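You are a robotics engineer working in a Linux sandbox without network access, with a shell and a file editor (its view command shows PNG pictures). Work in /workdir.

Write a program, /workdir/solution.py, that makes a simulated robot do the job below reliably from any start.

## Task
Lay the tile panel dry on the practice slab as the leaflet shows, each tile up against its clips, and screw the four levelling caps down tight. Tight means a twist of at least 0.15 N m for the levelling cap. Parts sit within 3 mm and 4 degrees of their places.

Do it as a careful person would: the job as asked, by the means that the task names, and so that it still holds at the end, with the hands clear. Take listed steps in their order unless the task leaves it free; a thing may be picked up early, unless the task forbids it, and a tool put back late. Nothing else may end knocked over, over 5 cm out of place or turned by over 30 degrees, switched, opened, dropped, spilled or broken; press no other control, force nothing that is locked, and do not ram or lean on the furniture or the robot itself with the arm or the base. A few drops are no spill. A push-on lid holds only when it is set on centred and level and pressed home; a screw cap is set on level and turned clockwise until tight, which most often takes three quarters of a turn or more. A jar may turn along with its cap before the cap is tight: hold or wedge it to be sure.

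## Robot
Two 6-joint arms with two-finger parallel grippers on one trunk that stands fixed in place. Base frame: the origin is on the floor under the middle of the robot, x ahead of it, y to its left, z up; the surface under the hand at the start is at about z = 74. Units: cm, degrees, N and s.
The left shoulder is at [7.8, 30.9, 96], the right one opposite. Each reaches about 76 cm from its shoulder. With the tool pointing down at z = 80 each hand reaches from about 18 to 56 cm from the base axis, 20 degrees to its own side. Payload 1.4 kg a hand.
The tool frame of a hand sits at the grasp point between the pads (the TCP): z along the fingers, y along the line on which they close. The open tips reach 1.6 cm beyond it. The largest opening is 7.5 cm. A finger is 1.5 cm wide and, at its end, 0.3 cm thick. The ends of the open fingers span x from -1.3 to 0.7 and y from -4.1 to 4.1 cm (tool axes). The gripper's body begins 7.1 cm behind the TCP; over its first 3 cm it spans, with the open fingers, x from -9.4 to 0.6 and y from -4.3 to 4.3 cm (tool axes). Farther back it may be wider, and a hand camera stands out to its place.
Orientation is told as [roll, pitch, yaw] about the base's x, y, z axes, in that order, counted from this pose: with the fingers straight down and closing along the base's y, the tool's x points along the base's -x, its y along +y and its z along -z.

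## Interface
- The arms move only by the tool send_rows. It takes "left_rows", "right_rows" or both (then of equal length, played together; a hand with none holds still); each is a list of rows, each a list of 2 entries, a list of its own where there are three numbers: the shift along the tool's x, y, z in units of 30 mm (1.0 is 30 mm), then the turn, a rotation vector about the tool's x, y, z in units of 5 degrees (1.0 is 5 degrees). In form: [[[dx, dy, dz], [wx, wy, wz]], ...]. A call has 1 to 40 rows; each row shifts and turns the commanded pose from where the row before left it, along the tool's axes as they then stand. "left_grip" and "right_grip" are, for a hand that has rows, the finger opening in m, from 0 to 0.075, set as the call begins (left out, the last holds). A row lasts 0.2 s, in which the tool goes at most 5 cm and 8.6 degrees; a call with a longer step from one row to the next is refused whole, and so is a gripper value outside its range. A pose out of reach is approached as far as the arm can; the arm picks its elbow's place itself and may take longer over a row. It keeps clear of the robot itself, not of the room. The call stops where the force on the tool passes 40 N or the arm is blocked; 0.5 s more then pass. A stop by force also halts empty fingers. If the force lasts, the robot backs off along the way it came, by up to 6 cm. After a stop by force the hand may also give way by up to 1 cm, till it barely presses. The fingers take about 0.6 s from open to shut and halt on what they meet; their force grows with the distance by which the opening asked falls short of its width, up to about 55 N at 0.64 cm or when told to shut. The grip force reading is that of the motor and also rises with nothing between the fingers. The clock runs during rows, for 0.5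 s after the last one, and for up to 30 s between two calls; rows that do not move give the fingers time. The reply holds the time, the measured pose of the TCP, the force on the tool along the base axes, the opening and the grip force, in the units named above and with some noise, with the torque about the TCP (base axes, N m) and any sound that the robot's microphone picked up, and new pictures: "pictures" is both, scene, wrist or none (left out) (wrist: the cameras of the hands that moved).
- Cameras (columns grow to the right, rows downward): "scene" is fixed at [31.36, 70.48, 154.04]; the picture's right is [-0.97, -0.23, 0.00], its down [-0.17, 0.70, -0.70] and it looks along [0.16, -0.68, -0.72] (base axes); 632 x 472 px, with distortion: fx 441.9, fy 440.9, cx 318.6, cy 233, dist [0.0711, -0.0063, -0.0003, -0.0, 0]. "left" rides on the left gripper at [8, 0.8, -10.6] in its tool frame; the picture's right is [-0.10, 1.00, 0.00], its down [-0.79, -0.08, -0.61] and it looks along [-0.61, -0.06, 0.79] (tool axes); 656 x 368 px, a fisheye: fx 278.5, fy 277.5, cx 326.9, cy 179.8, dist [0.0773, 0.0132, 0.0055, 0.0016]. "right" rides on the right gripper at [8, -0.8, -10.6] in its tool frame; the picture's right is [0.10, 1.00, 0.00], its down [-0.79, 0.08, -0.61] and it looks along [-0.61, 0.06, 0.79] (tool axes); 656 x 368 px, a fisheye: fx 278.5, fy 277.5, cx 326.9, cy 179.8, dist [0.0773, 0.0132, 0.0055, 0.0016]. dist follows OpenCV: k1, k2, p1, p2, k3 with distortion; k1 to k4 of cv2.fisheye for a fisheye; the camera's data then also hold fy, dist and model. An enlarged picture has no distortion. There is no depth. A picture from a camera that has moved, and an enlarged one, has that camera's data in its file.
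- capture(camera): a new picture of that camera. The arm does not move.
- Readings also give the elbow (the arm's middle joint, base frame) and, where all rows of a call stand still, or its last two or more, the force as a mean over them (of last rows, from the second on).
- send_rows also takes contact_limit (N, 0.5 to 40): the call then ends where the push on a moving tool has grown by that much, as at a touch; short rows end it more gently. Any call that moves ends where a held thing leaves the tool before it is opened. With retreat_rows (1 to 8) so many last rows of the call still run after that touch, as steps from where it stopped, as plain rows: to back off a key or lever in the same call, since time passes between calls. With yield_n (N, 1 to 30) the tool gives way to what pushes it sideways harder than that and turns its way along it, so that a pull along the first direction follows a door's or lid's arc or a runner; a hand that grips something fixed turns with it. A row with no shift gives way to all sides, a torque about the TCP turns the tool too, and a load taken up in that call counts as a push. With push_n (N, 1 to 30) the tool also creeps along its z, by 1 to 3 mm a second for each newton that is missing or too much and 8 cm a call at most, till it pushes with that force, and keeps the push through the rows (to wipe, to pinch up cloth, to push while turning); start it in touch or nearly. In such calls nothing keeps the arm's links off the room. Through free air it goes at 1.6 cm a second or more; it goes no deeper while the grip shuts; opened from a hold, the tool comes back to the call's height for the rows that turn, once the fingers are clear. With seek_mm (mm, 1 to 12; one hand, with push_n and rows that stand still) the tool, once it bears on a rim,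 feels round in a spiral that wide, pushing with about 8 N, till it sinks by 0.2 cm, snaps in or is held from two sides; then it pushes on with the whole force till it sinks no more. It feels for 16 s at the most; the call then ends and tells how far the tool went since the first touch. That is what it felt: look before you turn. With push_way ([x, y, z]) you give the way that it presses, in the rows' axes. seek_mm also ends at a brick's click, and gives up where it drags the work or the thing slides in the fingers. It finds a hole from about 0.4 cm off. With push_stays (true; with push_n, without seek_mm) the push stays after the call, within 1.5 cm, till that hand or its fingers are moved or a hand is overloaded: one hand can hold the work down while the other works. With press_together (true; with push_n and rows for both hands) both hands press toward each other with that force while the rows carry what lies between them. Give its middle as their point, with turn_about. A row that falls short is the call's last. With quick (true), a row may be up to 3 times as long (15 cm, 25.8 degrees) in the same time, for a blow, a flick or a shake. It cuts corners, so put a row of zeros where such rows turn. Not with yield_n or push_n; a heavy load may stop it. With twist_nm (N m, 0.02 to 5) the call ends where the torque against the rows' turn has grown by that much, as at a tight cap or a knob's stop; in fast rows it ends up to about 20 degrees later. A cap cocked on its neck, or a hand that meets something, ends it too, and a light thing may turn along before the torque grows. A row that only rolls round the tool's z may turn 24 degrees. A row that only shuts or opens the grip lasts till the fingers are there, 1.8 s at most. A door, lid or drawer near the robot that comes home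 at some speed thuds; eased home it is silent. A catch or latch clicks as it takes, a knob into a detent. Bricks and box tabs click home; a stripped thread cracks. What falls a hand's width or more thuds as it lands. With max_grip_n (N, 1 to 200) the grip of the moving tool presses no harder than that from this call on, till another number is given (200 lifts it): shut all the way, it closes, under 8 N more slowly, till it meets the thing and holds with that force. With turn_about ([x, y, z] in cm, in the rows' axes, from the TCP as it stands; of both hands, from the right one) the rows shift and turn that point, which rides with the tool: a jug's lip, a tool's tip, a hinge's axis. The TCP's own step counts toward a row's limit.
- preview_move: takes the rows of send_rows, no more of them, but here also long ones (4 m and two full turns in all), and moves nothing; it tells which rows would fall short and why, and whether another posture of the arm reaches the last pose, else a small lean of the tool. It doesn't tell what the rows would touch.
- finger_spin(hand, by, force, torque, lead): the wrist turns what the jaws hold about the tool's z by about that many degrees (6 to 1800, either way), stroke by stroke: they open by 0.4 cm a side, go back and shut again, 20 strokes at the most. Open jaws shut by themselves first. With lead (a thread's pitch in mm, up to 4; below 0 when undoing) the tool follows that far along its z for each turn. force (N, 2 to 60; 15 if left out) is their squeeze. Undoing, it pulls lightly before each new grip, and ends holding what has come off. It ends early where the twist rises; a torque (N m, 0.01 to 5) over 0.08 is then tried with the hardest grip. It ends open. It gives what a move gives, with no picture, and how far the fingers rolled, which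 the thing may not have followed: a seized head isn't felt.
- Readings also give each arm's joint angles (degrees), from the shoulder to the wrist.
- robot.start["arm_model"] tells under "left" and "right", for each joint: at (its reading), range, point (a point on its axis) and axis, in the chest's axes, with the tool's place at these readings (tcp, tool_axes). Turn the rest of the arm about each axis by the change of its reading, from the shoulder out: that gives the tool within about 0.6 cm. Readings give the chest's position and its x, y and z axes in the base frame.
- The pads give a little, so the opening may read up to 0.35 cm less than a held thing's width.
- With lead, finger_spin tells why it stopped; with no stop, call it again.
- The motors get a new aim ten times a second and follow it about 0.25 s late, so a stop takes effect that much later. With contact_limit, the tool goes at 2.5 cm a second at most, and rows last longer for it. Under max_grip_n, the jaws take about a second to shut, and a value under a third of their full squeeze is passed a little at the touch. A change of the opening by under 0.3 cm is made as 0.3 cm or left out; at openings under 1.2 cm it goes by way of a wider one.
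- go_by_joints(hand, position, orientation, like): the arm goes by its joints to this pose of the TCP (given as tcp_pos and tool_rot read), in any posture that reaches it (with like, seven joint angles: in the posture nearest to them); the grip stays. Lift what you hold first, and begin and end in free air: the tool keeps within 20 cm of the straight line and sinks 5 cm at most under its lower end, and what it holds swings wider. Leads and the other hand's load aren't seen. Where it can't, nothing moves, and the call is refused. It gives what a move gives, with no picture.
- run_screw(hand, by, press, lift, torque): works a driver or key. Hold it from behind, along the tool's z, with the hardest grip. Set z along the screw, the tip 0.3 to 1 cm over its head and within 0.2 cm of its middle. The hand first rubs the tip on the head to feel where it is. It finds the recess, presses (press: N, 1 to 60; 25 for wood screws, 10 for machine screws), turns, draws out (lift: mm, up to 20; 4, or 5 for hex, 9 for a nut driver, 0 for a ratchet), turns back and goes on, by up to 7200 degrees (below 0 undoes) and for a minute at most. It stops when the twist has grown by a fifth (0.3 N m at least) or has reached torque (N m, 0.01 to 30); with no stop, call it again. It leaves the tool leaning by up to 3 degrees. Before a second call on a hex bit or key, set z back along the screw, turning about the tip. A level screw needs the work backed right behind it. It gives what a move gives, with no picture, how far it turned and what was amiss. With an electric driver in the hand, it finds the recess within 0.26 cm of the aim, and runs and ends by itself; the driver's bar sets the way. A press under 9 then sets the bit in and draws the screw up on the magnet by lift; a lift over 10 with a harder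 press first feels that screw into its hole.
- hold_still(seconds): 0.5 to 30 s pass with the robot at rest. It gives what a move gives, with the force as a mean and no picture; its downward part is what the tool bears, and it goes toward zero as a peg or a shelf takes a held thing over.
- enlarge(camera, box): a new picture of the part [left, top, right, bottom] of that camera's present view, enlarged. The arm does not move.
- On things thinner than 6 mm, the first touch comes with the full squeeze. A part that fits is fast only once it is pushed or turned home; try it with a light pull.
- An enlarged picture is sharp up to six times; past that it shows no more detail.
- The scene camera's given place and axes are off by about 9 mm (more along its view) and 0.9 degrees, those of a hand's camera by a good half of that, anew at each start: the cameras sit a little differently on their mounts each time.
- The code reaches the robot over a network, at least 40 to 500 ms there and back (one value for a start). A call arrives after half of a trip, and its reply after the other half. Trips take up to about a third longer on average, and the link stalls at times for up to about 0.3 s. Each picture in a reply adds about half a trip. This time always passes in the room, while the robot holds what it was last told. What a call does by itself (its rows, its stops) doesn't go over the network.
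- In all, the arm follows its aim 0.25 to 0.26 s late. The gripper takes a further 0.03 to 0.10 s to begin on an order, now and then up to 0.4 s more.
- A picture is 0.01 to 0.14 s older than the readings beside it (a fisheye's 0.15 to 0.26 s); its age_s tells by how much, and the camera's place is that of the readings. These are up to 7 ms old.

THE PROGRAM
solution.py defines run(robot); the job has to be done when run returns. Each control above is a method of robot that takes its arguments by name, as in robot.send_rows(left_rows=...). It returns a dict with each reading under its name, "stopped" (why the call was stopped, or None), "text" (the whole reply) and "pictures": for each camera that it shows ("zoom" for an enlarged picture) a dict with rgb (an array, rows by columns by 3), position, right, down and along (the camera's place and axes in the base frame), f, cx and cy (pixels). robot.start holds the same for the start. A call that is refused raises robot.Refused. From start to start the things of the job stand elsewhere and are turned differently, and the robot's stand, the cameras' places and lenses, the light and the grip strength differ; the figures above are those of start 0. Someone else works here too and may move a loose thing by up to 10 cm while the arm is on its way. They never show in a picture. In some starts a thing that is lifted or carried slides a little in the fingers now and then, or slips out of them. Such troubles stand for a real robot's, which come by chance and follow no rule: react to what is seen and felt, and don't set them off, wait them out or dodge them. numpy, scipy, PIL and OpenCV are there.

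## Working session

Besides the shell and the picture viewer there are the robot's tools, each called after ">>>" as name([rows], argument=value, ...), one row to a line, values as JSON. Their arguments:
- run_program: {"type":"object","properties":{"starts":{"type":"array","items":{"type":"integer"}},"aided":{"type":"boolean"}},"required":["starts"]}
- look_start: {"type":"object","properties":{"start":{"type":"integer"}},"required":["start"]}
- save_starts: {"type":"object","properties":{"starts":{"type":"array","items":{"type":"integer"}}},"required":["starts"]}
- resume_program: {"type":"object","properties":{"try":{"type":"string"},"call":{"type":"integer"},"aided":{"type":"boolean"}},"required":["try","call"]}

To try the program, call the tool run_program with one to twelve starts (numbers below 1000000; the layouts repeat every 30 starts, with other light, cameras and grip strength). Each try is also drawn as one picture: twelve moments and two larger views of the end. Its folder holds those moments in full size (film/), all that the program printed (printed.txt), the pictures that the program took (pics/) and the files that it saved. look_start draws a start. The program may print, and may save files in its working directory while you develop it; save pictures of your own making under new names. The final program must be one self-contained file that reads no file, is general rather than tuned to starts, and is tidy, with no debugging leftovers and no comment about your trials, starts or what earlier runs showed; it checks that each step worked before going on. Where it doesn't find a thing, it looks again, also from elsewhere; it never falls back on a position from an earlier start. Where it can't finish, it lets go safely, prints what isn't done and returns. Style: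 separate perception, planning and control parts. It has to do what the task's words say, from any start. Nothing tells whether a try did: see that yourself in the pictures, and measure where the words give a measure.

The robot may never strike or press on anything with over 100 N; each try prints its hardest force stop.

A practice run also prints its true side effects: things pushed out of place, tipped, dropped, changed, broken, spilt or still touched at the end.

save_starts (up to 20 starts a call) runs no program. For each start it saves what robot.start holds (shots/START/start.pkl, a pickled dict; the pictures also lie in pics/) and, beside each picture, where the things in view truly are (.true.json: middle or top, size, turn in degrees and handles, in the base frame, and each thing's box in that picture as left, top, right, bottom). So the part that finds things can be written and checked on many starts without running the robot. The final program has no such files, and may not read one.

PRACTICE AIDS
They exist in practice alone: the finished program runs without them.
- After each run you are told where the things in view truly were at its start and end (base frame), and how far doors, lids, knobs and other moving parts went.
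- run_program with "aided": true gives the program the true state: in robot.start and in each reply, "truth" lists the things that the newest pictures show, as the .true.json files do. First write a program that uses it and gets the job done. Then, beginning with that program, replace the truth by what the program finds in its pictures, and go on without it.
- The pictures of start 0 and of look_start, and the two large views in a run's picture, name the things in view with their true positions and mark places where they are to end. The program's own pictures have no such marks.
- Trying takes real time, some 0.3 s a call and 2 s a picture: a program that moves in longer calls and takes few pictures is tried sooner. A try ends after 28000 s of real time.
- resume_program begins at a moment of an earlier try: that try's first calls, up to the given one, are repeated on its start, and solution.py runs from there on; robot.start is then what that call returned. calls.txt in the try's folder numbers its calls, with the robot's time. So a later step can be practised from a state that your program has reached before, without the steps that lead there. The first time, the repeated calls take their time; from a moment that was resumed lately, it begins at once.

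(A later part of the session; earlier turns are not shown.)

>>> run_program(starts=[0,1,2,3,4,5,6,7,8,9,10,11], aided=true)

```text
start 0: the program ran to its end; ended at 54 s after 50 calls; force stops 0; side effects: none; picture: runs/007_start0/film.png
truly, at the start (base frame, cm): black brick tile middle [42.3, -33.3, 75.7], turned -1.0 degrees; white brick tile middle [44.3, 30.4, 75.7], turned -1.0 degrees; white brick tile middle [57.1, 38.3, 75.7], turned 1.0 degrees; white brick tile middle [39.3, -42.2, 75.7], turned -36.0 degrees; green brick tile middle [44.4, 38.4, 75.7], turned -1.0 degrees; green brick tile middle [38.7, 19.8, 75.7], turned -86.0 degrees; white brick tile middle [56.9, 22.3, 75.7], turned -3.0 degrees; green brick tile middle [57.0, 30.3, 75.7], turned -1.0 degrees; green brick tile middle [42.1, -25.3, 75.7], turned 3.0 degrees; levelling clip middle [52.3, -24.4, 76.8], turned 1.0 degrees; levelling clip middle [52.4, -30.2, 76.8], turned 1.0 degrees; levelling clip middle [52.5, -35.9, 76.8], turned 1.0 degrees; levelling clip middle [50.8, -44.4, 76.8], turned 74.0 degrees; edge trim middle [61.7, -43.9, 75.9], turned -173.0 degrees; edge trim middle [65.0, -32.8, 75.9], turned 1.0 degrees; levelling cap middle [67.1, 39.1, 76.9], turned -91.0 degrees
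truly, at the end (base frame, cm): black brick tile middle [42.3, -33.3, 75.7], turned -1.0 degrees; white brick tile middle [44.3, 30.4, 75.7], turned -1.0 degrees; white brick tile middle [57.1, 38.3, 75.7], turned 1.0 degrees; white brick tile middle [39.3, -42.2, 75.7], turned -36.0 degrees; green brick tile middle [44.4, 38.4, 75.7], turned -1.0 degrees; green brick tile middle [38.7, 19.8, 75.7], turned -86.0 degrees; white brick tile middle [56.9, 22.3, 75.7], turned -3.0 degrees; green brick tile middle [57.0, 30.3, 75.7], turned -1.0 degrees; green brick tile middle [42.1, -25.3, 75.7], turned 3.0 degrees; levelling clip middle [52.3, -24.4, 76.8], turned 1.0 degrees; levelling clip middle [52.4, -30.2, 76.8], turned 1.0 degrees; levelling clip middle [52.5, -35.9, 76.8], turned 1.0 degrees; levelling clip middle [50.8, -44.4, 76.8], turned 74.0 degrees; edge trim middle [61.7, -43.9, 75.9], turned -173.0 degrees; edge trim middle [65.0, -32.8, 75.9], turned 1.0 degrees; levelling cap middle [67.1, 39.1, 76.9], turned -91.0 degrees

start 1: the program ran to its end; ended at 58 s after 50 calls; force stops 0; side effects: none; picture: runs/007_start1/film.png
truly, at the start (base frame, cm): black brick tile middle [38.8, -28.6, 75.7], turned -4.0 degrees; white brick tile middle [39.6, 35.2, 75.7], turned -1.0 degrees; white brick tile middle [52.5, 42.9, 75.7], turned 1.0 degrees; white brick tile middle [38.5, -36.6, 75.7], turned -4.0 degrees; green brick tile middle [39.8, 43.2, 75.7], turned -1.0 degrees; green brick tile middle [39.4, 27.2, 75.7], turned 1.0 degrees; white brick tile middle [52.1, 26.9, 75.7], turned -3.0 degrees; green brick tile middle [52.3, 34.9, 75.7], turned -1.0 degrees; green brick tile middle [39.1, -20.6, 75.7], turned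 0.0 degrees; levelling clip middle [51.0, -18.9, 76.8], turned -3.0 degrees; levelling clip middle [49.1, -26.1, 76.8], turned -2.0 degrees; levelling clip middle [49.9, -32.0, 76.8], turned 113.0 degrees; levelling clip middle [48.9, -39.4, 76.8], turned -126.0 degrees; edge trim middle [56.0, -29.2, 75.9], turned -2.0 degrees; edge trim middle [59.5, -29.2, 75.9], turned -177.0 degrees; levelling cap middle [62.5, 43.7, 76.9], turned -91.0 degrees
truly, at the end (base frame, cm): black brick tile middle [38.8, -28.6, 75.7], turned -4.0 degrees; white brick tile middle [39.6, 35.2, 75.7], turned -1.0 degrees; white brick tile middle [52.5, 42.9, 75.7], turned 1.0 degrees; white brick tile middle [38.5, -36.6, 75.7], turned -4.0 degrees; green brick tile middle [39.8, 43.2, 75.7], turned -1.0 degrees; green brick tile middle [39.4, 27.2, 75.7], turned 1.0 degrees; white brick tile middle [52.1, 26.9, 75.7], turned -3.0 degrees; green brick tile middle [52.3, 34.9, 75.7], turned -1.0 degrees; green brick tile middle [39.1, -20.6, 75.7], turned 0.0 degrees; levelling clip middle [51.0, -18.9, 76.8], turned -3.0 degrees; levelling clip middle [49.1, -26.1, 76.8], turned -2.0 degrees; levelling clip middle [49.9, -32.0, 76.8], turned 113.0 degrees; levelling clip middle [48.9, -39.4, 76.8], turned -126.0 degrees; edge trim middle [56.0, -29.2, 75.9], turned -2.0 degrees; edge trim middle [59.5, -29.2, 75.9], turned -177.0 degrees; levelling cap middle [62.5, 43.7, 76.9], turned -91.0 degrees

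start 2: the program ran to its end; ended at 61 s after 49 calls; force stops 0; side effects: none; picture: runs/007_start2/film.png
truly, at the start (base frame, cm): black brick tile middle [42.2, -37.2, 75.7], turned -2.0 degrees; white brick tile middle [44.3, 26.0, 75.7], turned 0.0 degrees; white brick tile middle [57.0, 34.0, 75.7], turned 2.0 degrees; white brick tile middle [37.6, -47.6, 75.7], turned 131.0 degrees; green brick tile middle [44.3, 34.0, 75.7], turned 0.0 degrees; green brick tile middle [44.3, 18.0, 75.7], turned 2.0 degrees; white brick tile middle [57.0, 18.0, 75.7], turned -2.0 degrees; green brick tile middle [57.0, 26.0, 75.7], turned 0.0 degrees; green brick tile middle [42.2, -29.2, 75.7], turned 2.0 degrees; levelling clip middle [52.3, -27.3, 76.8], turned 84.0 degrees; levelling clip middle [52.4, -34.3, 76.8], turned 0.0 degrees; levelling clip middle [52.4, -40.1, 76.8], turned 0.0 degrees; levelling clip middle [49.5, -46.1, 76.8], turned -180.0 degrees; edge trim middle [58.2, -34.7, 75.9], turned -166.0 degrees; edge trim middle [64.9, -37.2, 75.9], turned 0.0 degrees; levelling cap middle [67.0, 35.0, 76.9], turned -90.0 degrees
truly, at the end (base frame, cm): black brick tile middle [42.2, -37.2, 75.7], turned -2.0 degrees; white brick tile middle [44.3, 26.0, 75.7], turned 0.0 degrees; white brick tile middle [57.0, 34.0, 75.7], turned 2.0 degrees; white brick tile middle [37.6, -47.6, 75.7], turned 131.0 degrees; green brick tile middle [44.3, 34.0, 75.7], turned 0.0 degrees; green brick tile middle [44.3, 18.0, 75.7], turned 2.0 degrees; white brick tile middle [57.0, 18.0, 75.7], turned -2.0 degrees; green brick tile middle [57.0, 26.0, 75.7], turned 0.0 degrees; green brick tile middle [42.2, -29.2, 75.7], turned 2.0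 degrees; levelling clip middle [52.3, -27.3, 76.8], turned 84.0 degrees; levelling clip middle [52.4, -34.3, 76.8], turned 0.0 degrees; levelling clip middle [52.4, -40.1, 76.8], turned 0.0 degrees; levelling clip middle [49.5, -46.1, 76.8], turned -180.0 degrees; edge trim middle [58.2, -34.7, 75.9], turned -166.0 degrees; edge trim middle [64.9, -37.2, 75.9], turned 0.0 degrees; levelling cap middle [67.0, 35.0, 76.9], turned -90.0 degrees

start 3: the program ran to its end; ended at 77 s after 50 calls; force stops 0; side effects: none; picture: runs/007_start3/film.png
truly, at the start (base frame, cm): black brick tile middle [36.6, -28.4, 75.7], turned -2.0 degrees; white brick tile middle [38.0, 36.0, 75.7], turned 0.0 degrees; white brick tile middle [50.7, 44.0, 75.7], turned 2.0 degrees; white brick tile middle [38.2, -40.5, 75.6], turned -112.0 degrees; green brick tile middle [38.0, 44.0, 75.7], turned 0.0 degrees; green brick tile middle [38.0, 28.0, 75.7], turned 2.0 degrees; white brick tile middle [50.7, 28.0, 75.7], turned -2.0 degrees; green brick tile middle [50.7, 36.0, 75.7], turned 0.0 degrees; green brick tile middle [36.5, -20.4, 75.7], turned 2.0 degrees; levelling clip middle [49.4, -18.6, 76.8], turned -161.0 degrees; levelling clip middle [45.6, -23.9, 76.8], turned 87.0 degrees; levelling clip middle [46.8, -31.2, 76.8], turned 0.0 degrees; levelling clip middle [46.8, -37.0, 76.8], turned 0.0 degrees; edge trim middle [52.4, -37.3, 75.9], turned 2.0 degrees; edge trim middle [59.3, -28.3, 75.9], turned 0.0 degrees; levelling cap middle [60.7, 45.0, 76.9], turned -90.0 degrees
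truly, at the end (base frame, cm): black brick tile middle [36.6, -28.4, 75.7], turned -2.0 degrees; white brick tile middle [38.0, 36.0, 75.7], turned 0.0 degrees; white brick tile middle [50.7, 44.0, 75.7], turned 2.0 degrees; white brick tile middle [38.2, -40.5, 75.6], turned -112.0 degrees; green brick tile middle [38.0, 44.0, 75.7], turned 0.0 degrees; green brick tile middle [38.0, 28.0, 75.7], turned 2.0 degrees; white brick tile middle [50.7, 28.0, 75.7], turned -2.0 degrees; green brick tile middle [50.7, 36.0, 75.7], turned 0.0 degrees; green brick tile middle [36.5, -20.4, 75.7], turned 2.0 degrees; levelling clip middle [49.4, -18.6, 76.8], turned -161.0 degrees; levelling clip middle [45.6, -23.9, 76.8], turned 87.0 degrees; levelling clip middle [46.8, -31.2, 76.8], turned 0.0 degrees; levelling clip middle [46.8, -37.0, 76.8], turned 0.0 degrees; edge trim middle [52.4, -37.3, 75.9], turned 2.0 degrees; edge trim middle [59.3, -28.3, 75.9], turned 0.0 degrees; levelling cap middle [60.7, 45.0, 76.9], turned -90.0 degrees

start 4: the program ran to its end; ended at 66 s after 50 calls; force stops 0; side effects: none; picture: runs/007_start4/film.png
truly, at the start (base frame, cm): black brick tile middle [37.7, -34.1, 75.7], turned -3.0 degrees; white brick tile middle [39.3, 31.0, 75.7], turned 0.0 degrees; white brick tile middle [52.0, 39.0, 75.7], turned 2.0 degrees; white brick tile middle [33.4, -43.7, 75.7], turned -16.0 degrees; green brick tile middle [39.3, 39.0, 75.7], turned 0.0 degrees; green brick tile middle [39.3, 23.0, 75.7], turned 2.0 degrees; white brick tile middle [52.0, 23.0, 75.7], turned -2.0 degrees; green brick tile middle [52.0, 31.0, 75.7], turned 0.0 degrees; green brick tile middle [31.6, -25.9, 75.7], turned -2.0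 degrees; levelling clip middle [50.4, -23.3, 76.8], turned 61.0 degrees; levelling clip middle [47.9, -31.3, 76.8], turned -1.0 degrees; levelling clip middle [42.7, -41.1, 76.8], turned -9.0 degrees; levelling clip middle [47.8, -42.9, 76.8], turned -1.0 degrees; edge trim middle [54.9, -34.3, 75.9], turned -1.0 degrees; edge trim middle [60.2, -40.0, 75.9], turned -170.0 degrees; levelling cap middle [62.0, 40.0, 76.9], turned -90.0 degrees
truly, at the end (base frame, cm): black brick tile middle [37.7, -34.1, 75.7], turned -3.0 degrees; white brick tile middle [39.3, 31.0, 75.7], turned 0.0 degrees; white brick tile middle [52.0, 39.0, 75.7], turned 2.0 degrees; white brick tile middle [33.4, -43.7, 75.7], turned -16.0 degrees; green brick tile middle [39.3, 39.0, 75.7], turned 0.0 degrees; green brick tile middle [39.3, 23.0, 75.7], turned 2.0 degrees; white brick tile middle [52.0, 23.0, 75.7], turned -2.0 degrees; green brick tile middle [52.0, 31.0, 75.7], turned 0.0 degrees; green brick tile middle [31.6, -25.9, 75.7], turned -2.0 degrees; levelling clip middle [47.9, -31.3, 76.8], turned -1.0 degrees; levelling clip middle [42.7, -41.1, 76.8], turned -9.0 degrees; levelling clip middle [47.8, -42.9, 76.8], turned -1.0 degrees; edge trim middle [54.9, -34.3, 75.9], turned -1.0 degrees; edge trim middle [60.2, -40.0, 75.9], turned -170.0 degrees; levelling cap middle [62.0, 40.0, 76.9], turned -90.0 degrees; levelling cap middle [62.0, 34.0, 76.9], turned -90.0 degrees

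start 5: the program ran to its end; ended at 59 s after 49 calls; force stops 0; side effects: none; picture: runs/007_start5/film.png
truly, at the start (base frame, cm): black brick tile middle [38.2, -34.5, 75.7], turned 3.0 degrees; white brick tile middle [40.8, 30.7, 75.7], turned 0.0 degrees; white brick tile middle [53.6, 38.6, 75.7], turned 2.0 degrees; white brick tile middle [38.9, -42.4, 75.7], turned 3.0 degrees; green brick tile middle [40.9, 38.7, 75.7], turned 0.0 degrees; green brick tile middle [40.7, 22.7, 75.7], turned 2.0 degrees; white brick tile middle [52.2, 20.8, 75.7], turned 177.0 degrees; green brick tile middle [53.5, 30.6, 75.7], turned 0.0 degrees; green brick tile middle [37.5, -26.5, 75.7], turned 7.0 degrees; levelling clip middle [47.9, -23.6, 76.8], turned -36.0 degrees; levelling clip middle [48.1, -30.6, 76.8], turned 5.0 degrees; levelling clip middle [50.2, -35.6, 76.8], turned 58.0 degrees; levelling clip middle [52.2, -44.4, 76.8], turned -165.0 degrees; edge trim middle [55.3, -32.9, 75.9], turned 5.0 degrees; edge trim middle [60.8, -32.4, 75.9], turned 5.0 degrees; levelling cap middle [63.6, 39.5, 76.9], turned -90.0 degrees
truly, at the end (base frame, cm): black brick tile middle [38.2, -34.5, 75.7], turned 3.0 degrees; white brick tile middle [40.8, 30.7, 75.7], turned 0.0 degrees; white brick tile middle [53.6, 38.6, 75.7], turned 2.0 degrees; white brick tile middle [38.9, -42.4, 75.7], turned 3.0 degrees; green brick tile middle [40.9, 38.7, 75.7], turned 0.0 degrees; green brick tile middle [40.7, 22.7, 75.7], turned 2.0 degrees; white brick tile middle [52.2, 20.8, 75.7], turned 177.0 degrees; green brick tile middle [53.5, 30.6, 75.7], turned 0.0 degrees; green brick tile middle [37.5, -26.5, 75.7], turned 7.0 degrees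; levelling clip middle [47.9, -23.6, 76.8], turned -36.0 degrees; levelling clip middle [48.1, -30.6, 76.8], turned 5.0 degrees; levelling clip middle [50.2, -35.6, 76.8], turned 58.0 degrees; levelling clip middle [52.2, -44.4, 76.8], turned -165.0 degrees; edge trim middle [55.3, -32.9, 75.9], turned 5.0 degrees; edge trim middle [60.8, -32.4, 75.9], turned 5.0 degrees; levelling cap middle [63.6, 39.5, 76.9], turned -90.0 degrees

start 6: the program ran to its end; ended at 54 s after 49 calls; force stops 0; side effects: none; picture: runs/007_start6/film.png
truly, at the start (base frame, cm): black brick tile middle [44.3, -28.0, 75.7], turned -2.0 degrees; white brick tile middle [44.3, 36.0, 75.7], turned 0.0 degrees; white brick tile middle [57.0, 44.0, 75.7], turned 2.0 degrees; white brick tile middle [39.5, -39.7, 75.7], turned -122.0 degrees; green brick tile middle [44.3, 44.0, 75.7], turned 0.0 degrees; green brick tile middle [39.1, 26.2, 75.7], turned -93.0 degrees; white brick tile middle [57.0, 28.0, 75.7], turned -2.0 degrees; green brick tile middle [57.0, 36.0, 75.7], turned 0.0 degrees; green brick tile middle [44.3, -20.0, 75.7], turned 2.0 degrees; levelling clip middle [54.5, -19.3, 76.8], turned 0.0 degrees; levelling clip middle [54.5, -25.1, 76.8], turned 0.0 degrees; levelling clip middle [54.5, -30.9, 76.8], turned 0.0 degrees; levelling clip middle [54.5, -36.7, 76.8], turned 0.0 degrees; edge trim middle [61.5, -28.0, 75.9], turned 0.0 degrees; edge trim middle [62.0, -44.2, 74.5], turned 90.0 degrees; levelling cap middle [67.0, 45.0, 76.9], turned -90.0 degrees
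truly, at the end (base frame, cm): black brick tile middle [44.3, -28.0, 75.7], turned -2.0 degrees; white brick tile middle [44.3, 36.0, 75.7], turned 0.0 degrees; white brick tile middle [57.0, 44.0, 75.7], turned 2.0 degrees; white brick tile middle [39.5, -39.7, 75.7], turned -122.0 degrees; green brick tile middle [44.3, 44.0, 75.7], turned 0.0 degrees; green brick tile middle [39.1, 26.2, 75.7], turned -93.0 degrees; white brick tile middle [57.0, 28.0, 75.7], turned -2.0 degrees; green brick tile middle [57.0, 36.0, 75.7], turned 0.0 degrees; green brick tile middle [44.3, -20.0, 75.7], turned 2.0 degrees; levelling clip middle [54.5, -19.3, 76.8], turned 0.0 degrees; levelling clip middle [54.5, -25.1, 76.8], turned 0.0 degrees; levelling clip middle [54.5, -30.9, 76.8], turned 0.0 degrees; levelling clip middle [54.5, -36.7, 76.8], turned 0.0 degrees; edge trim middle [61.5, -28.0, 75.9], turned 0.0 degrees; edge trim middle [62.0, -44.2, 74.5], turned 90.0 degrees; levelling cap middle [67.0, 45.0, 76.9], turned -90.0 degrees

start 7: the program ran to its end; ended at 56 s after 49 calls; force stops 0; side effects: none; picture: runs/007_start7/film.png
truly, at the start (base frame, cm): black brick tile middle [42.6, -32.6, 75.7], turned -3.0 degrees; white brick tile middle [44.3, 31.0, 75.7], turned 0.0 degrees; white brick tile middle [57.0, 39.0, 75.7], turned 2.0 degrees; white brick tile middle [36.6, -43.4, 75.7], turned 127.0 degrees; green brick tile middle [44.3, 39.0, 75.7], turned 0.0 degrees; green brick tile middle [42.3, 24.0, 75.7], turned -4.0 degrees; white brick tile middle [57.0, 23.0, 75.7], turned -2.0 degrees; green brick tile middle [57.0, 31.0, 75.7], turned 0.0 degrees; green brick tile middle [42.6, -24.6, 75.7], turned 1.0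 degrees; levelling clip middle [52.8, -24.0, 76.8], turned -1.0 degrees; levelling clip middle [54.1, -29.5, 76.8], turned 87.0 degrees; levelling clip middle [52.7, -35.6, 76.8], turned -1.0 degrees; levelling clip middle [46.6, -43.2, 76.8], turned 10.0 degrees; edge trim middle [62.1, -35.1, 75.9], turned 4.0 degrees; edge trim middle [65.3, -32.8, 75.9], turned -1.0 degrees; levelling cap middle [67.0, 40.0, 76.9], turned -90.0 degrees
truly, at the end (base frame, cm): black brick tile middle [42.6, -32.6, 75.7], turned -3.0 degrees; white brick tile middle [44.3, 31.0, 75.7], turned 0.0 degrees; white brick tile middle [57.0, 39.0, 75.7], turned 2.0 degrees; white brick tile middle [36.6, -43.4, 75.7], turned 127.0 degrees; green brick tile middle [44.3, 39.0, 75.7], turned 0.0 degrees; green brick tile middle [42.3, 24.0, 75.7], turned -4.0 degrees; white brick tile middle [57.0, 23.0, 75.7], turned -2.0 degrees; green brick tile middle [57.0, 31.0, 75.7], turned 0.0 degrees; green brick tile middle [42.6, -24.6, 75.7], turned 1.0 degrees; levelling clip middle [52.8, -24.0, 76.8], turned -1.0 degrees; levelling clip middle [54.1, -29.5, 76.8], turned 87.0 degrees; levelling clip middle [52.7, -35.6, 76.8], turned -1.0 degrees; levelling clip middle [46.6, -43.2, 76.8], turned 10.0 degrees; edge trim middle [62.1, -35.1, 75.9], turned 4.0 degrees; edge trim middle [65.3, -32.8, 75.9], turned -1.0 degrees; levelling cap middle [67.0, 40.0, 76.9], turned -90.0 degrees

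start 8: the program ran to its end; ended at 55 s after 49 calls; force stops 0; side effects: none; picture: runs/007_start8/film.png
truly, at the start (base frame, cm): black brick tile middle [37.6, -42.4, 75.7], turned -4.0 degrees; white brick tile middle [39.3, 21.0, 75.7], turned 0.0 degrees; white brick tile middle [52.0, 29.0, 75.7], turned 2.0 degrees; white brick tile middle [37.3, -50.4, 75.7], turned -4.0 degrees; green brick tile middle [39.3, 29.0, 75.7], turned 0.0 degrees; green brick tile middle [32.7, 12.0, 75.7], turned 88.0 degrees; white brick tile middle [52.0, 13.0, 75.7], turned -2.0 degrees; green brick tile middle [52.0, 21.0, 75.7], turned 0.0 degrees; green brick tile middle [37.9, -34.5, 75.7], turned 0.0 degrees; levelling clip middle [48.7, -33.0, 76.8], turned -56.0 degrees; levelling clip middle [47.9, -39.9, 76.8], turned -2.0 degrees; levelling clip middle [49.8, -45.7, 76.8], turned 52.0 degrees; levelling clip middle [48.1, -53.7, 76.8], turned -141.0 degrees; edge trim middle [54.8, -43.0, 75.9], turned -2.0 degrees; edge trim middle [61.0, -45.1, 75.9], turned -170.0 degrees; levelling cap middle [62.0, 30.0, 76.9], turned -90.0 degrees
truly, at the end (base frame, cm): black brick tile middle [37.6, -42.4, 75.7], turned -4.0 degrees; white brick tile middle [39.3, 21.0, 75.7], turned 0.0 degrees; white brick tile middle [52.0, 29.0, 75.7], turned 2.0 degrees; white brick tile middle [37.3, -50.4, 75.7], turned -4.0 degrees; green brick tile middle [39.3, 29.0, 75.7], turned 0.0 degrees; green brick tile middle [32.7, 12.0, 75.7], turned 88.0 degrees; white brick tile middle [52.0, 13.0, 75.7], turned -2.0 degrees; green brick tile middle [52.0, 21.0, 75.7], turned 0.0 degrees; green brick tile middle [37.9, -34.5, 75.7], turned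 0.0 degrees; levelling clip middle [48.7, -33.0, 76.8], turned -56.0 degrees; levelling clip middle [47.9, -39.9, 76.8], turned -2.0 degrees; levelling clip middle [49.8, -45.7, 76.8], turned 52.0 degrees; levelling clip middle [48.1, -53.7, 76.8], turned -141.0 degrees; edge trim middle [54.8, -43.0, 75.9], turned -2.0 degrees; edge trim middle [61.0, -45.1, 75.9], turned -170.0 degrees; levelling cap middle [62.0, 30.0, 76.9], turned -90.0 degrees

start 9: the program ran to its end; ended at 58 s after 50 calls; force stops 0; side effects: none; picture: runs/007_start9/film.png
truly, at the start (base frame, cm): black brick tile middle [38.3, -45.7, 75.7], turned -1.0 degrees; white brick tile middle [39.1, 19.7, 75.7], turned 2.0 degrees; white brick tile middle [51.5, 28.1, 75.7], turned 4.0 degrees; white brick tile middle [33.2, -53.3, 75.7], turned -7.0 degrees; green brick tile middle [38.8, 27.7, 75.7], turned 2.0 degrees; green brick tile middle [37.5, 11.1, 75.7], turned -4.0 degrees; white brick tile middle [52.0, 12.1, 75.7], turned 0.0 degrees; green brick tile middle [51.8, 20.1, 75.7], turned 2.0 degrees; green brick tile middle [38.1, -37.7, 75.7], turned 3.0 degrees; levelling clip middle [50.4, -35.1, 76.8], turned -62.0 degrees; levelling clip middle [48.4, -42.6, 76.8], turned 1.0 degrees; levelling clip middle [48.5, -48.4, 76.8], turned 1.0 degrees; levelling clip middle [48.6, -54.2, 76.8], turned 1.0 degrees; edge trim middle [55.5, -45.4, 75.9], turned 1.0 degrees; edge trim middle [61.0, -45.3, 75.9], turned 1.0 degrees; levelling cap middle [61.5, 29.4, 76.9], turned -88.0 degrees
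truly, at the end (base frame, cm): black brick tile middle [38.3, -45.7, 75.7], turned -1.0 degrees; white brick tile middle [39.1, 19.7, 75.7], turned 2.0 degrees; white brick tile middle [51.5, 28.1, 75.7], turned 4.0 degrees; white brick tile middle [33.2, -53.3, 75.7], turned -7.0 degrees; green brick tile middle [38.8, 27.7, 75.7], turned 2.0 degrees; green brick tile middle [37.5, 11.1, 75.7], turned -4.0 degrees; white brick tile middle [52.0, 12.1, 75.7], turned 0.0 degrees; green brick tile middle [51.8, 20.1, 75.7], turned 2.0 degrees; green brick tile middle [38.1, -37.7, 75.7], turned 3.0 degrees; levelling clip middle [50.4, -35.1, 76.8], turned -62.0 degrees; levelling clip middle [48.4, -42.6, 76.8], turned 1.0 degrees; levelling clip middle [48.5, -48.4, 76.8], turned 1.0 degrees; levelling clip middle [48.6, -54.2, 76.8], turned 1.0 degrees; edge trim middle [55.5, -45.4, 75.9], turned 1.0 degrees; edge trim middle [61.0, -45.3, 75.9], turned 1.0 degrees; levelling cap middle [61.5, 29.4, 76.9], turned -88.0 degrees

start 10: the program ran to its end; ended at 84 s after 50 calls; force stops 0; side effects: none; picture: runs/007_start10/film.png
truly, at the start (base frame, cm): black brick tile middle [42.3, -37.8, 75.7], turned -1.0 degrees; white brick tile middle [44.3, 26.0, 75.7], turned 0.0 degrees; white brick tile middle [57.0, 34.0, 75.7], turned 2.0 degrees; white brick tile middle [40.1, -47.5, 75.7], turned -125.0 degrees; green brick tile middle [44.3, 34.0, 75.7], turned 0.0 degrees; green brick tile middle [44.3, 18.0, 75.7], turned 2.0 degrees; white brick tile middle [57.0, 18.0, 75.7], turned -2.0 degrees; green brick tile middle [57.0, 26.0, 75.7], turned 0.0 degrees; green brick tile middle [42.1, -29.8, 75.7], turned 3.0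 degrees; levelling clip middle [53.4, -29.8, 76.8], turned -151.0 degrees; levelling clip middle [52.4, -34.7, 76.8], turned 1.0 degrees; levelling clip middle [52.5, -40.5, 76.8], turned 1.0 degrees; levelling clip middle [53.6, -49.0, 76.8], turned -177.0 degrees; edge trim middle [60.9, -42.7, 75.9], turned -171.0 degrees; edge trim middle [65.0, -37.4, 75.9], turned 1.0 degrees; levelling cap middle [67.0, 35.0, 76.9], turned -90.0 degrees
truly, at the end (base frame, cm): black brick tile middle [42.3, -37.8, 75.7], turned -1.0 degrees; white brick tile middle [44.3, 26.0, 75.7], turned 0.0 degrees; white brick tile middle [57.0, 34.0, 75.7], turned 2.0 degrees; white brick tile middle [40.1, -47.5, 75.7], turned -125.0 degrees; green brick tile middle [44.3, 34.0, 75.7], turned 0.0 degrees; green brick tile middle [44.3, 18.0, 75.7], turned 2.0 degrees; white brick tile middle [57.0, 18.0, 75.7], turned -2.0 degrees; green brick tile middle [57.0, 26.0, 75.7], turned 0.0 degrees; green brick tile middle [42.1, -29.8, 75.7], turned 3.0 degrees; levelling clip middle [53.4, -29.8, 76.8], turned -151.0 degrees; levelling clip middle [52.4, -34.7, 76.8], turned 1.0 degrees; levelling clip middle [52.5, -40.5, 76.8], turned 1.0 degrees; levelling clip middle [53.6, -49.0, 76.8], turned -177.0 degrees; edge trim middle [60.9, -42.7, 75.9], turned -171.0 degrees; edge trim middle [65.0, -37.4, 75.9], turned 1.0 degrees; levelling cap middle [67.0, 35.0, 76.9], turned -90.0 degrees

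start 11: the program ran to its end; ended at 55 s after 50 calls; force stops 0; side effects: none; picture: runs/007_start11/film.png
truly, at the start (base frame, cm): black brick tile middle [32.3, -27.7, 75.7], turned -6.0 degrees; white brick tile middle [34.3, 36.0, 75.7], turned 0.0 degrees; white brick tile middle [47.0, 44.0, 75.7], turned 2.0 degrees; white brick tile middle [30.0, -38.8, 75.7], turned -104.0 degrees; green brick tile middle [34.3, 44.0, 75.7], turned 0.0 degrees; green brick tile middle [26.4, 24.6, 75.3], turned -92.0 degrees; white brick tile middle [47.0, 28.0, 75.7], turned -2.0 degrees; green brick tile middle [47.0, 36.0, 75.7], turned 0.0 degrees; green brick tile middle [32.9, -19.8, 75.7], turned -2.0 degrees; levelling clip middle [43.1, -19.8, 76.8], turned -4.0 degrees; levelling clip middle [41.4, -24.7, 76.8], turned -93.0 degrees; levelling clip middle [42.3, -31.4, 76.8], turned -4.0 degrees; levelling clip middle [40.0, -39.7, 76.8], turned -149.0 degrees; edge trim middle [49.5, -29.0, 75.9], turned -4.0 degrees; edge trim middle [54.9, -29.4, 75.9], turned -4.0 degrees; levelling cap middle [57.0, 45.0, 76.9], turned -90.0 degrees
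truly, at the end (base frame, cm): black brick tile middle [32.3, -27.7, 75.7], turned -6.0 degrees; white brick tile middle [34.3, 36.0, 75.7], turned 0.0 degrees; white brick tile middle [47.0, 44.0, 75.7], turned 2.0 degrees; white brick tile middle [30.0, -38.8, 75.7], turned -104.0 degrees; green brick tile middle [34.3, 44.0, 75.7], turned 0.0 degrees; green brick tile middle [26.4, 24.6, 75.3], turned -92.0 degrees; white brick tile middle [47.0, 28.0, 75.7], turned -2.0 degrees; green brick tile middle [47.0, 36.0, 75.7], turned 0.0 degrees; green brick tile middle [32.9, -19.8, 75.7], turned -2.0 degrees; levelling clip middle [43.1, -19.8, 76.8], turned -4.0 degrees; levelling clip middle [41.4, -24.7, 76.8], turned -93.0 degrees; levelling clip middle [42.3, -31.4, 76.8], turned -4.0 degrees; levelling clip middle [40.0, -39.7, 76.8], turned -149.0 degrees; edge trim middle [49.5, -29.0, 75.9], turned -4.0 degrees; edge trim middle [54.9, -29.4, 75.9], turned -4.0 degrees; levelling cap middle [57.0, 45.0, 76.9], turned -90.0 degrees
```

```bash
cd /workdir; du -sh runs; df -h . | tail -1
```

```text
791M	runs
/dev/vda        252G  2.3G   79G   3% /
```

```bash
cd /workdir; ls; ls dev dev/src dev/exp runs; cat dev/base0.py
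```

```text
dev
pics
runs
shots
solution.py
start0
dev:
base0.py
cal.pkl
eng0.py
exp
kin0.py
montage.py
src
t_cal.py
t_cal2.py
t_kin.py
t_slab.py
view

dev/exp:
e1.py
e2.py
e3.py
e4.py

dev/src:
00_head.py
10_geometry.py

runs:
003_start2
004_start2
005_start11
005_start15
005_start2
005_start4
006_start15
006_start3
007_start0
007_start1
007_start10
007_start11
007_start2
007_start3
007_start4
007_start5
007_start6
007_start7
007_start8
007_start9
import pickle, time
import numpy as np, cv2
from scipy.spatial.transform import Rotation as Rot
np.set_printoptions(precision=2,suppress=True,linewidth=170)
DOWN=np.diag([-1.,1.,-1.])
def rv(v): return Rot.from_rotvec(np.radians(np.asarray(v,float))).as_matrix()
def vr(R): return np.degrees(Rot.from_matrix(R).as_rotvec())
def from_rpy(a): return Rot.from_euler('xyz',a,degrees=True).as_matrix()@DOWN
def to_rpy(R): return Rot.from_matrix(R@DOWN).as_euler('xyz',degrees=True)
def toolR(yaw,tilt=0,roll=0): return rv([0,0,yaw])@rv([roll,0,0])@rv([0,-tilt,0])@DOWN
CHEST=np.array([-0.01,0.02,96.01])
class Kin:
    def __init__(s,hand):
        s.sg=1 if hand=='left' else -1
        s.base=CHEST+np.array([6,30*s.sg,0])
        g=s.sg
        s.P=np.array([[0,0,0],[2,0,0],[2,0,26.4],[-4,0,50.9],[-4,0,58.3],[-4,0,58.3]],float)
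        s.A=np.array([[0,0,-g],[0,1,0],[0,1,0],[0,1,0],[-g,0,0],[0,1,0]],float)
        s.t=np.array([0.4,-16.63*g,58.3]); s.R=np.array([[1,0,0],[0,0,-g],[0,g,0]],float)
        s.lo=np.array([-148,-88,2,-88,2,-118.]);s.hi=np.array([173,118,175,88,178,118.])
    def fk(s,q):
        p=s.t.copy();R=s.R.copy()
        for k in range(5,-1,-1):
            r=rv(s.A[k]*q[k]);p=s.P[k]+r@(p-s.P[k]);R=r@R
        return p+s.base,R
    def ik(s,p,R):
        g=s.sg
        W=p-4.4*R[:,0]-16.63*R[:,2]-s.base
        az=np.arctan2(W[1],W[0]); Ra=rv([0,0,-np.degrees(az)])
        z=Ra@R[:,2]; r=np.hypot(W[0],W[1])
        q5=np.degrees(np.arccos(np.clip(-g*z[1],-1,1)))
        a=np.arctan2(z[0],z[2])
        if a<0:a+=2*np.pi
        x4=r-2-7.4*np.sin(a);z4=W[2]-7.4*np.cos(a)
        d=np.hypot(x4,z4);L1=26.4;L2=np.hypot(6,24.5);off=np.arctan2(6,24.5)
        c=(d*d-L1*L1-L2*L2)/(2*L1*L2);e=np.arccos(np.clip(c,-1,1))
        q2=np.arctan2(x4,z4)-np.arctan2(L2*np.sin(e),L1+L2*np.cos(e));q3=e+off
        q=np.array([-g*np.degrees(az),np.degrees(q2),np.degrees(q3),np.degrees(a-q2-q3),q5,0])
        _,R5=s.fk(q);v=R5.T@R
        q[5]=-g*np.degrees(np.arctan2(v[1,0],v[0,0]))
        return q,d
LOG=[]
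class Arm:
    def __init__(s,robot,hand):
        s.robot=robot;s.h=hand;s.k=Kin(hand);s.take(robot.start);s.cp,s.cR=s.p.copy(),s.R.copy()
    def take(s,r):
        if s.h+'_tcp_pos' not in r: return r
        s.p=np.array(r[s.h+'_tcp_pos']);s.R=from_rpy(r[s.h+'_tool_rot']);s.q=np.delete(r[s.h+'_joint angles'],2)
        s.F=np.array(r[s.h+'_contact_force']);s.M=np.array(r[s.h+'_moment']);s.w=r[s.h+'_grip_width'];s.gf=r[s.h+'_grasp_force'];s.t=r['time'];return r
    def rows(s,p,R,step=3.,turn=7.,still=0):
        p=np.array(p,float);w=vr(s.cR.T@R);n=max(1,int(np.ceil(max(np.linalg.norm(p-s.cp)/step,np.linalg.norm(w)/turn))))
        out=[];d=(p-s.cp)/n
        for i in range(n):
            out.append([list(s.cR.T@d/3),list(w/n/5)]);s.cR=s.cR@rv(w/n)
        s.cp=p
        return out+[[[0,0,0],[0,0,0]]]*still
    def go(s,p,R,step=3.,turn=7.,still=1,grip=None,tag='',**kw):
        rows=s.rows(p,R,step,turn,still)
        while rows:
            a={s.h+'_rows':rows[:40]};rows=rows[40:]
            if grip is not None:a[s.h+'_grip']=grip/100
            r=s.take(s.robot.send_rows(**a,**kw))
            LOG.append(dict(h=s.h,tag=tag,cp=s.cp.copy(),cR=s.cR.copy(),r={k:v for k,v in r.items() if k!='pictures'}))
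        return r
    def show(s,tag=''):
        qc,d=s.k.ik(s.cp,s.cR)
        print(f'{s.h[0]} {s.t:.1f} {tag} cmd',s.cp,'err',s.p-s.cp,'rot',vr(s.R@s.cR.T),'dq',s.k.ik(s.p,s.R)[0]-qc,'F',s.F,'w',s.w,s.gf,f'd={d:.1f}')
    def pic(s,name,box=None):
        r=s.robot.capture(camera=s.h) if box is None else s.robot.enlarge(camera=s.h,box=box)
        p=list(r['pictures'].values())[0]
        LOG.append(dict(h=s.h,tag=name,pic=p,p=s.p.copy(),R=s.R.copy(),q=s.q.copy(),w=s.w,truth=r.get('truth')));return p
def save(): pickle.dump(LOG,open('log.pkl','wb'))
```

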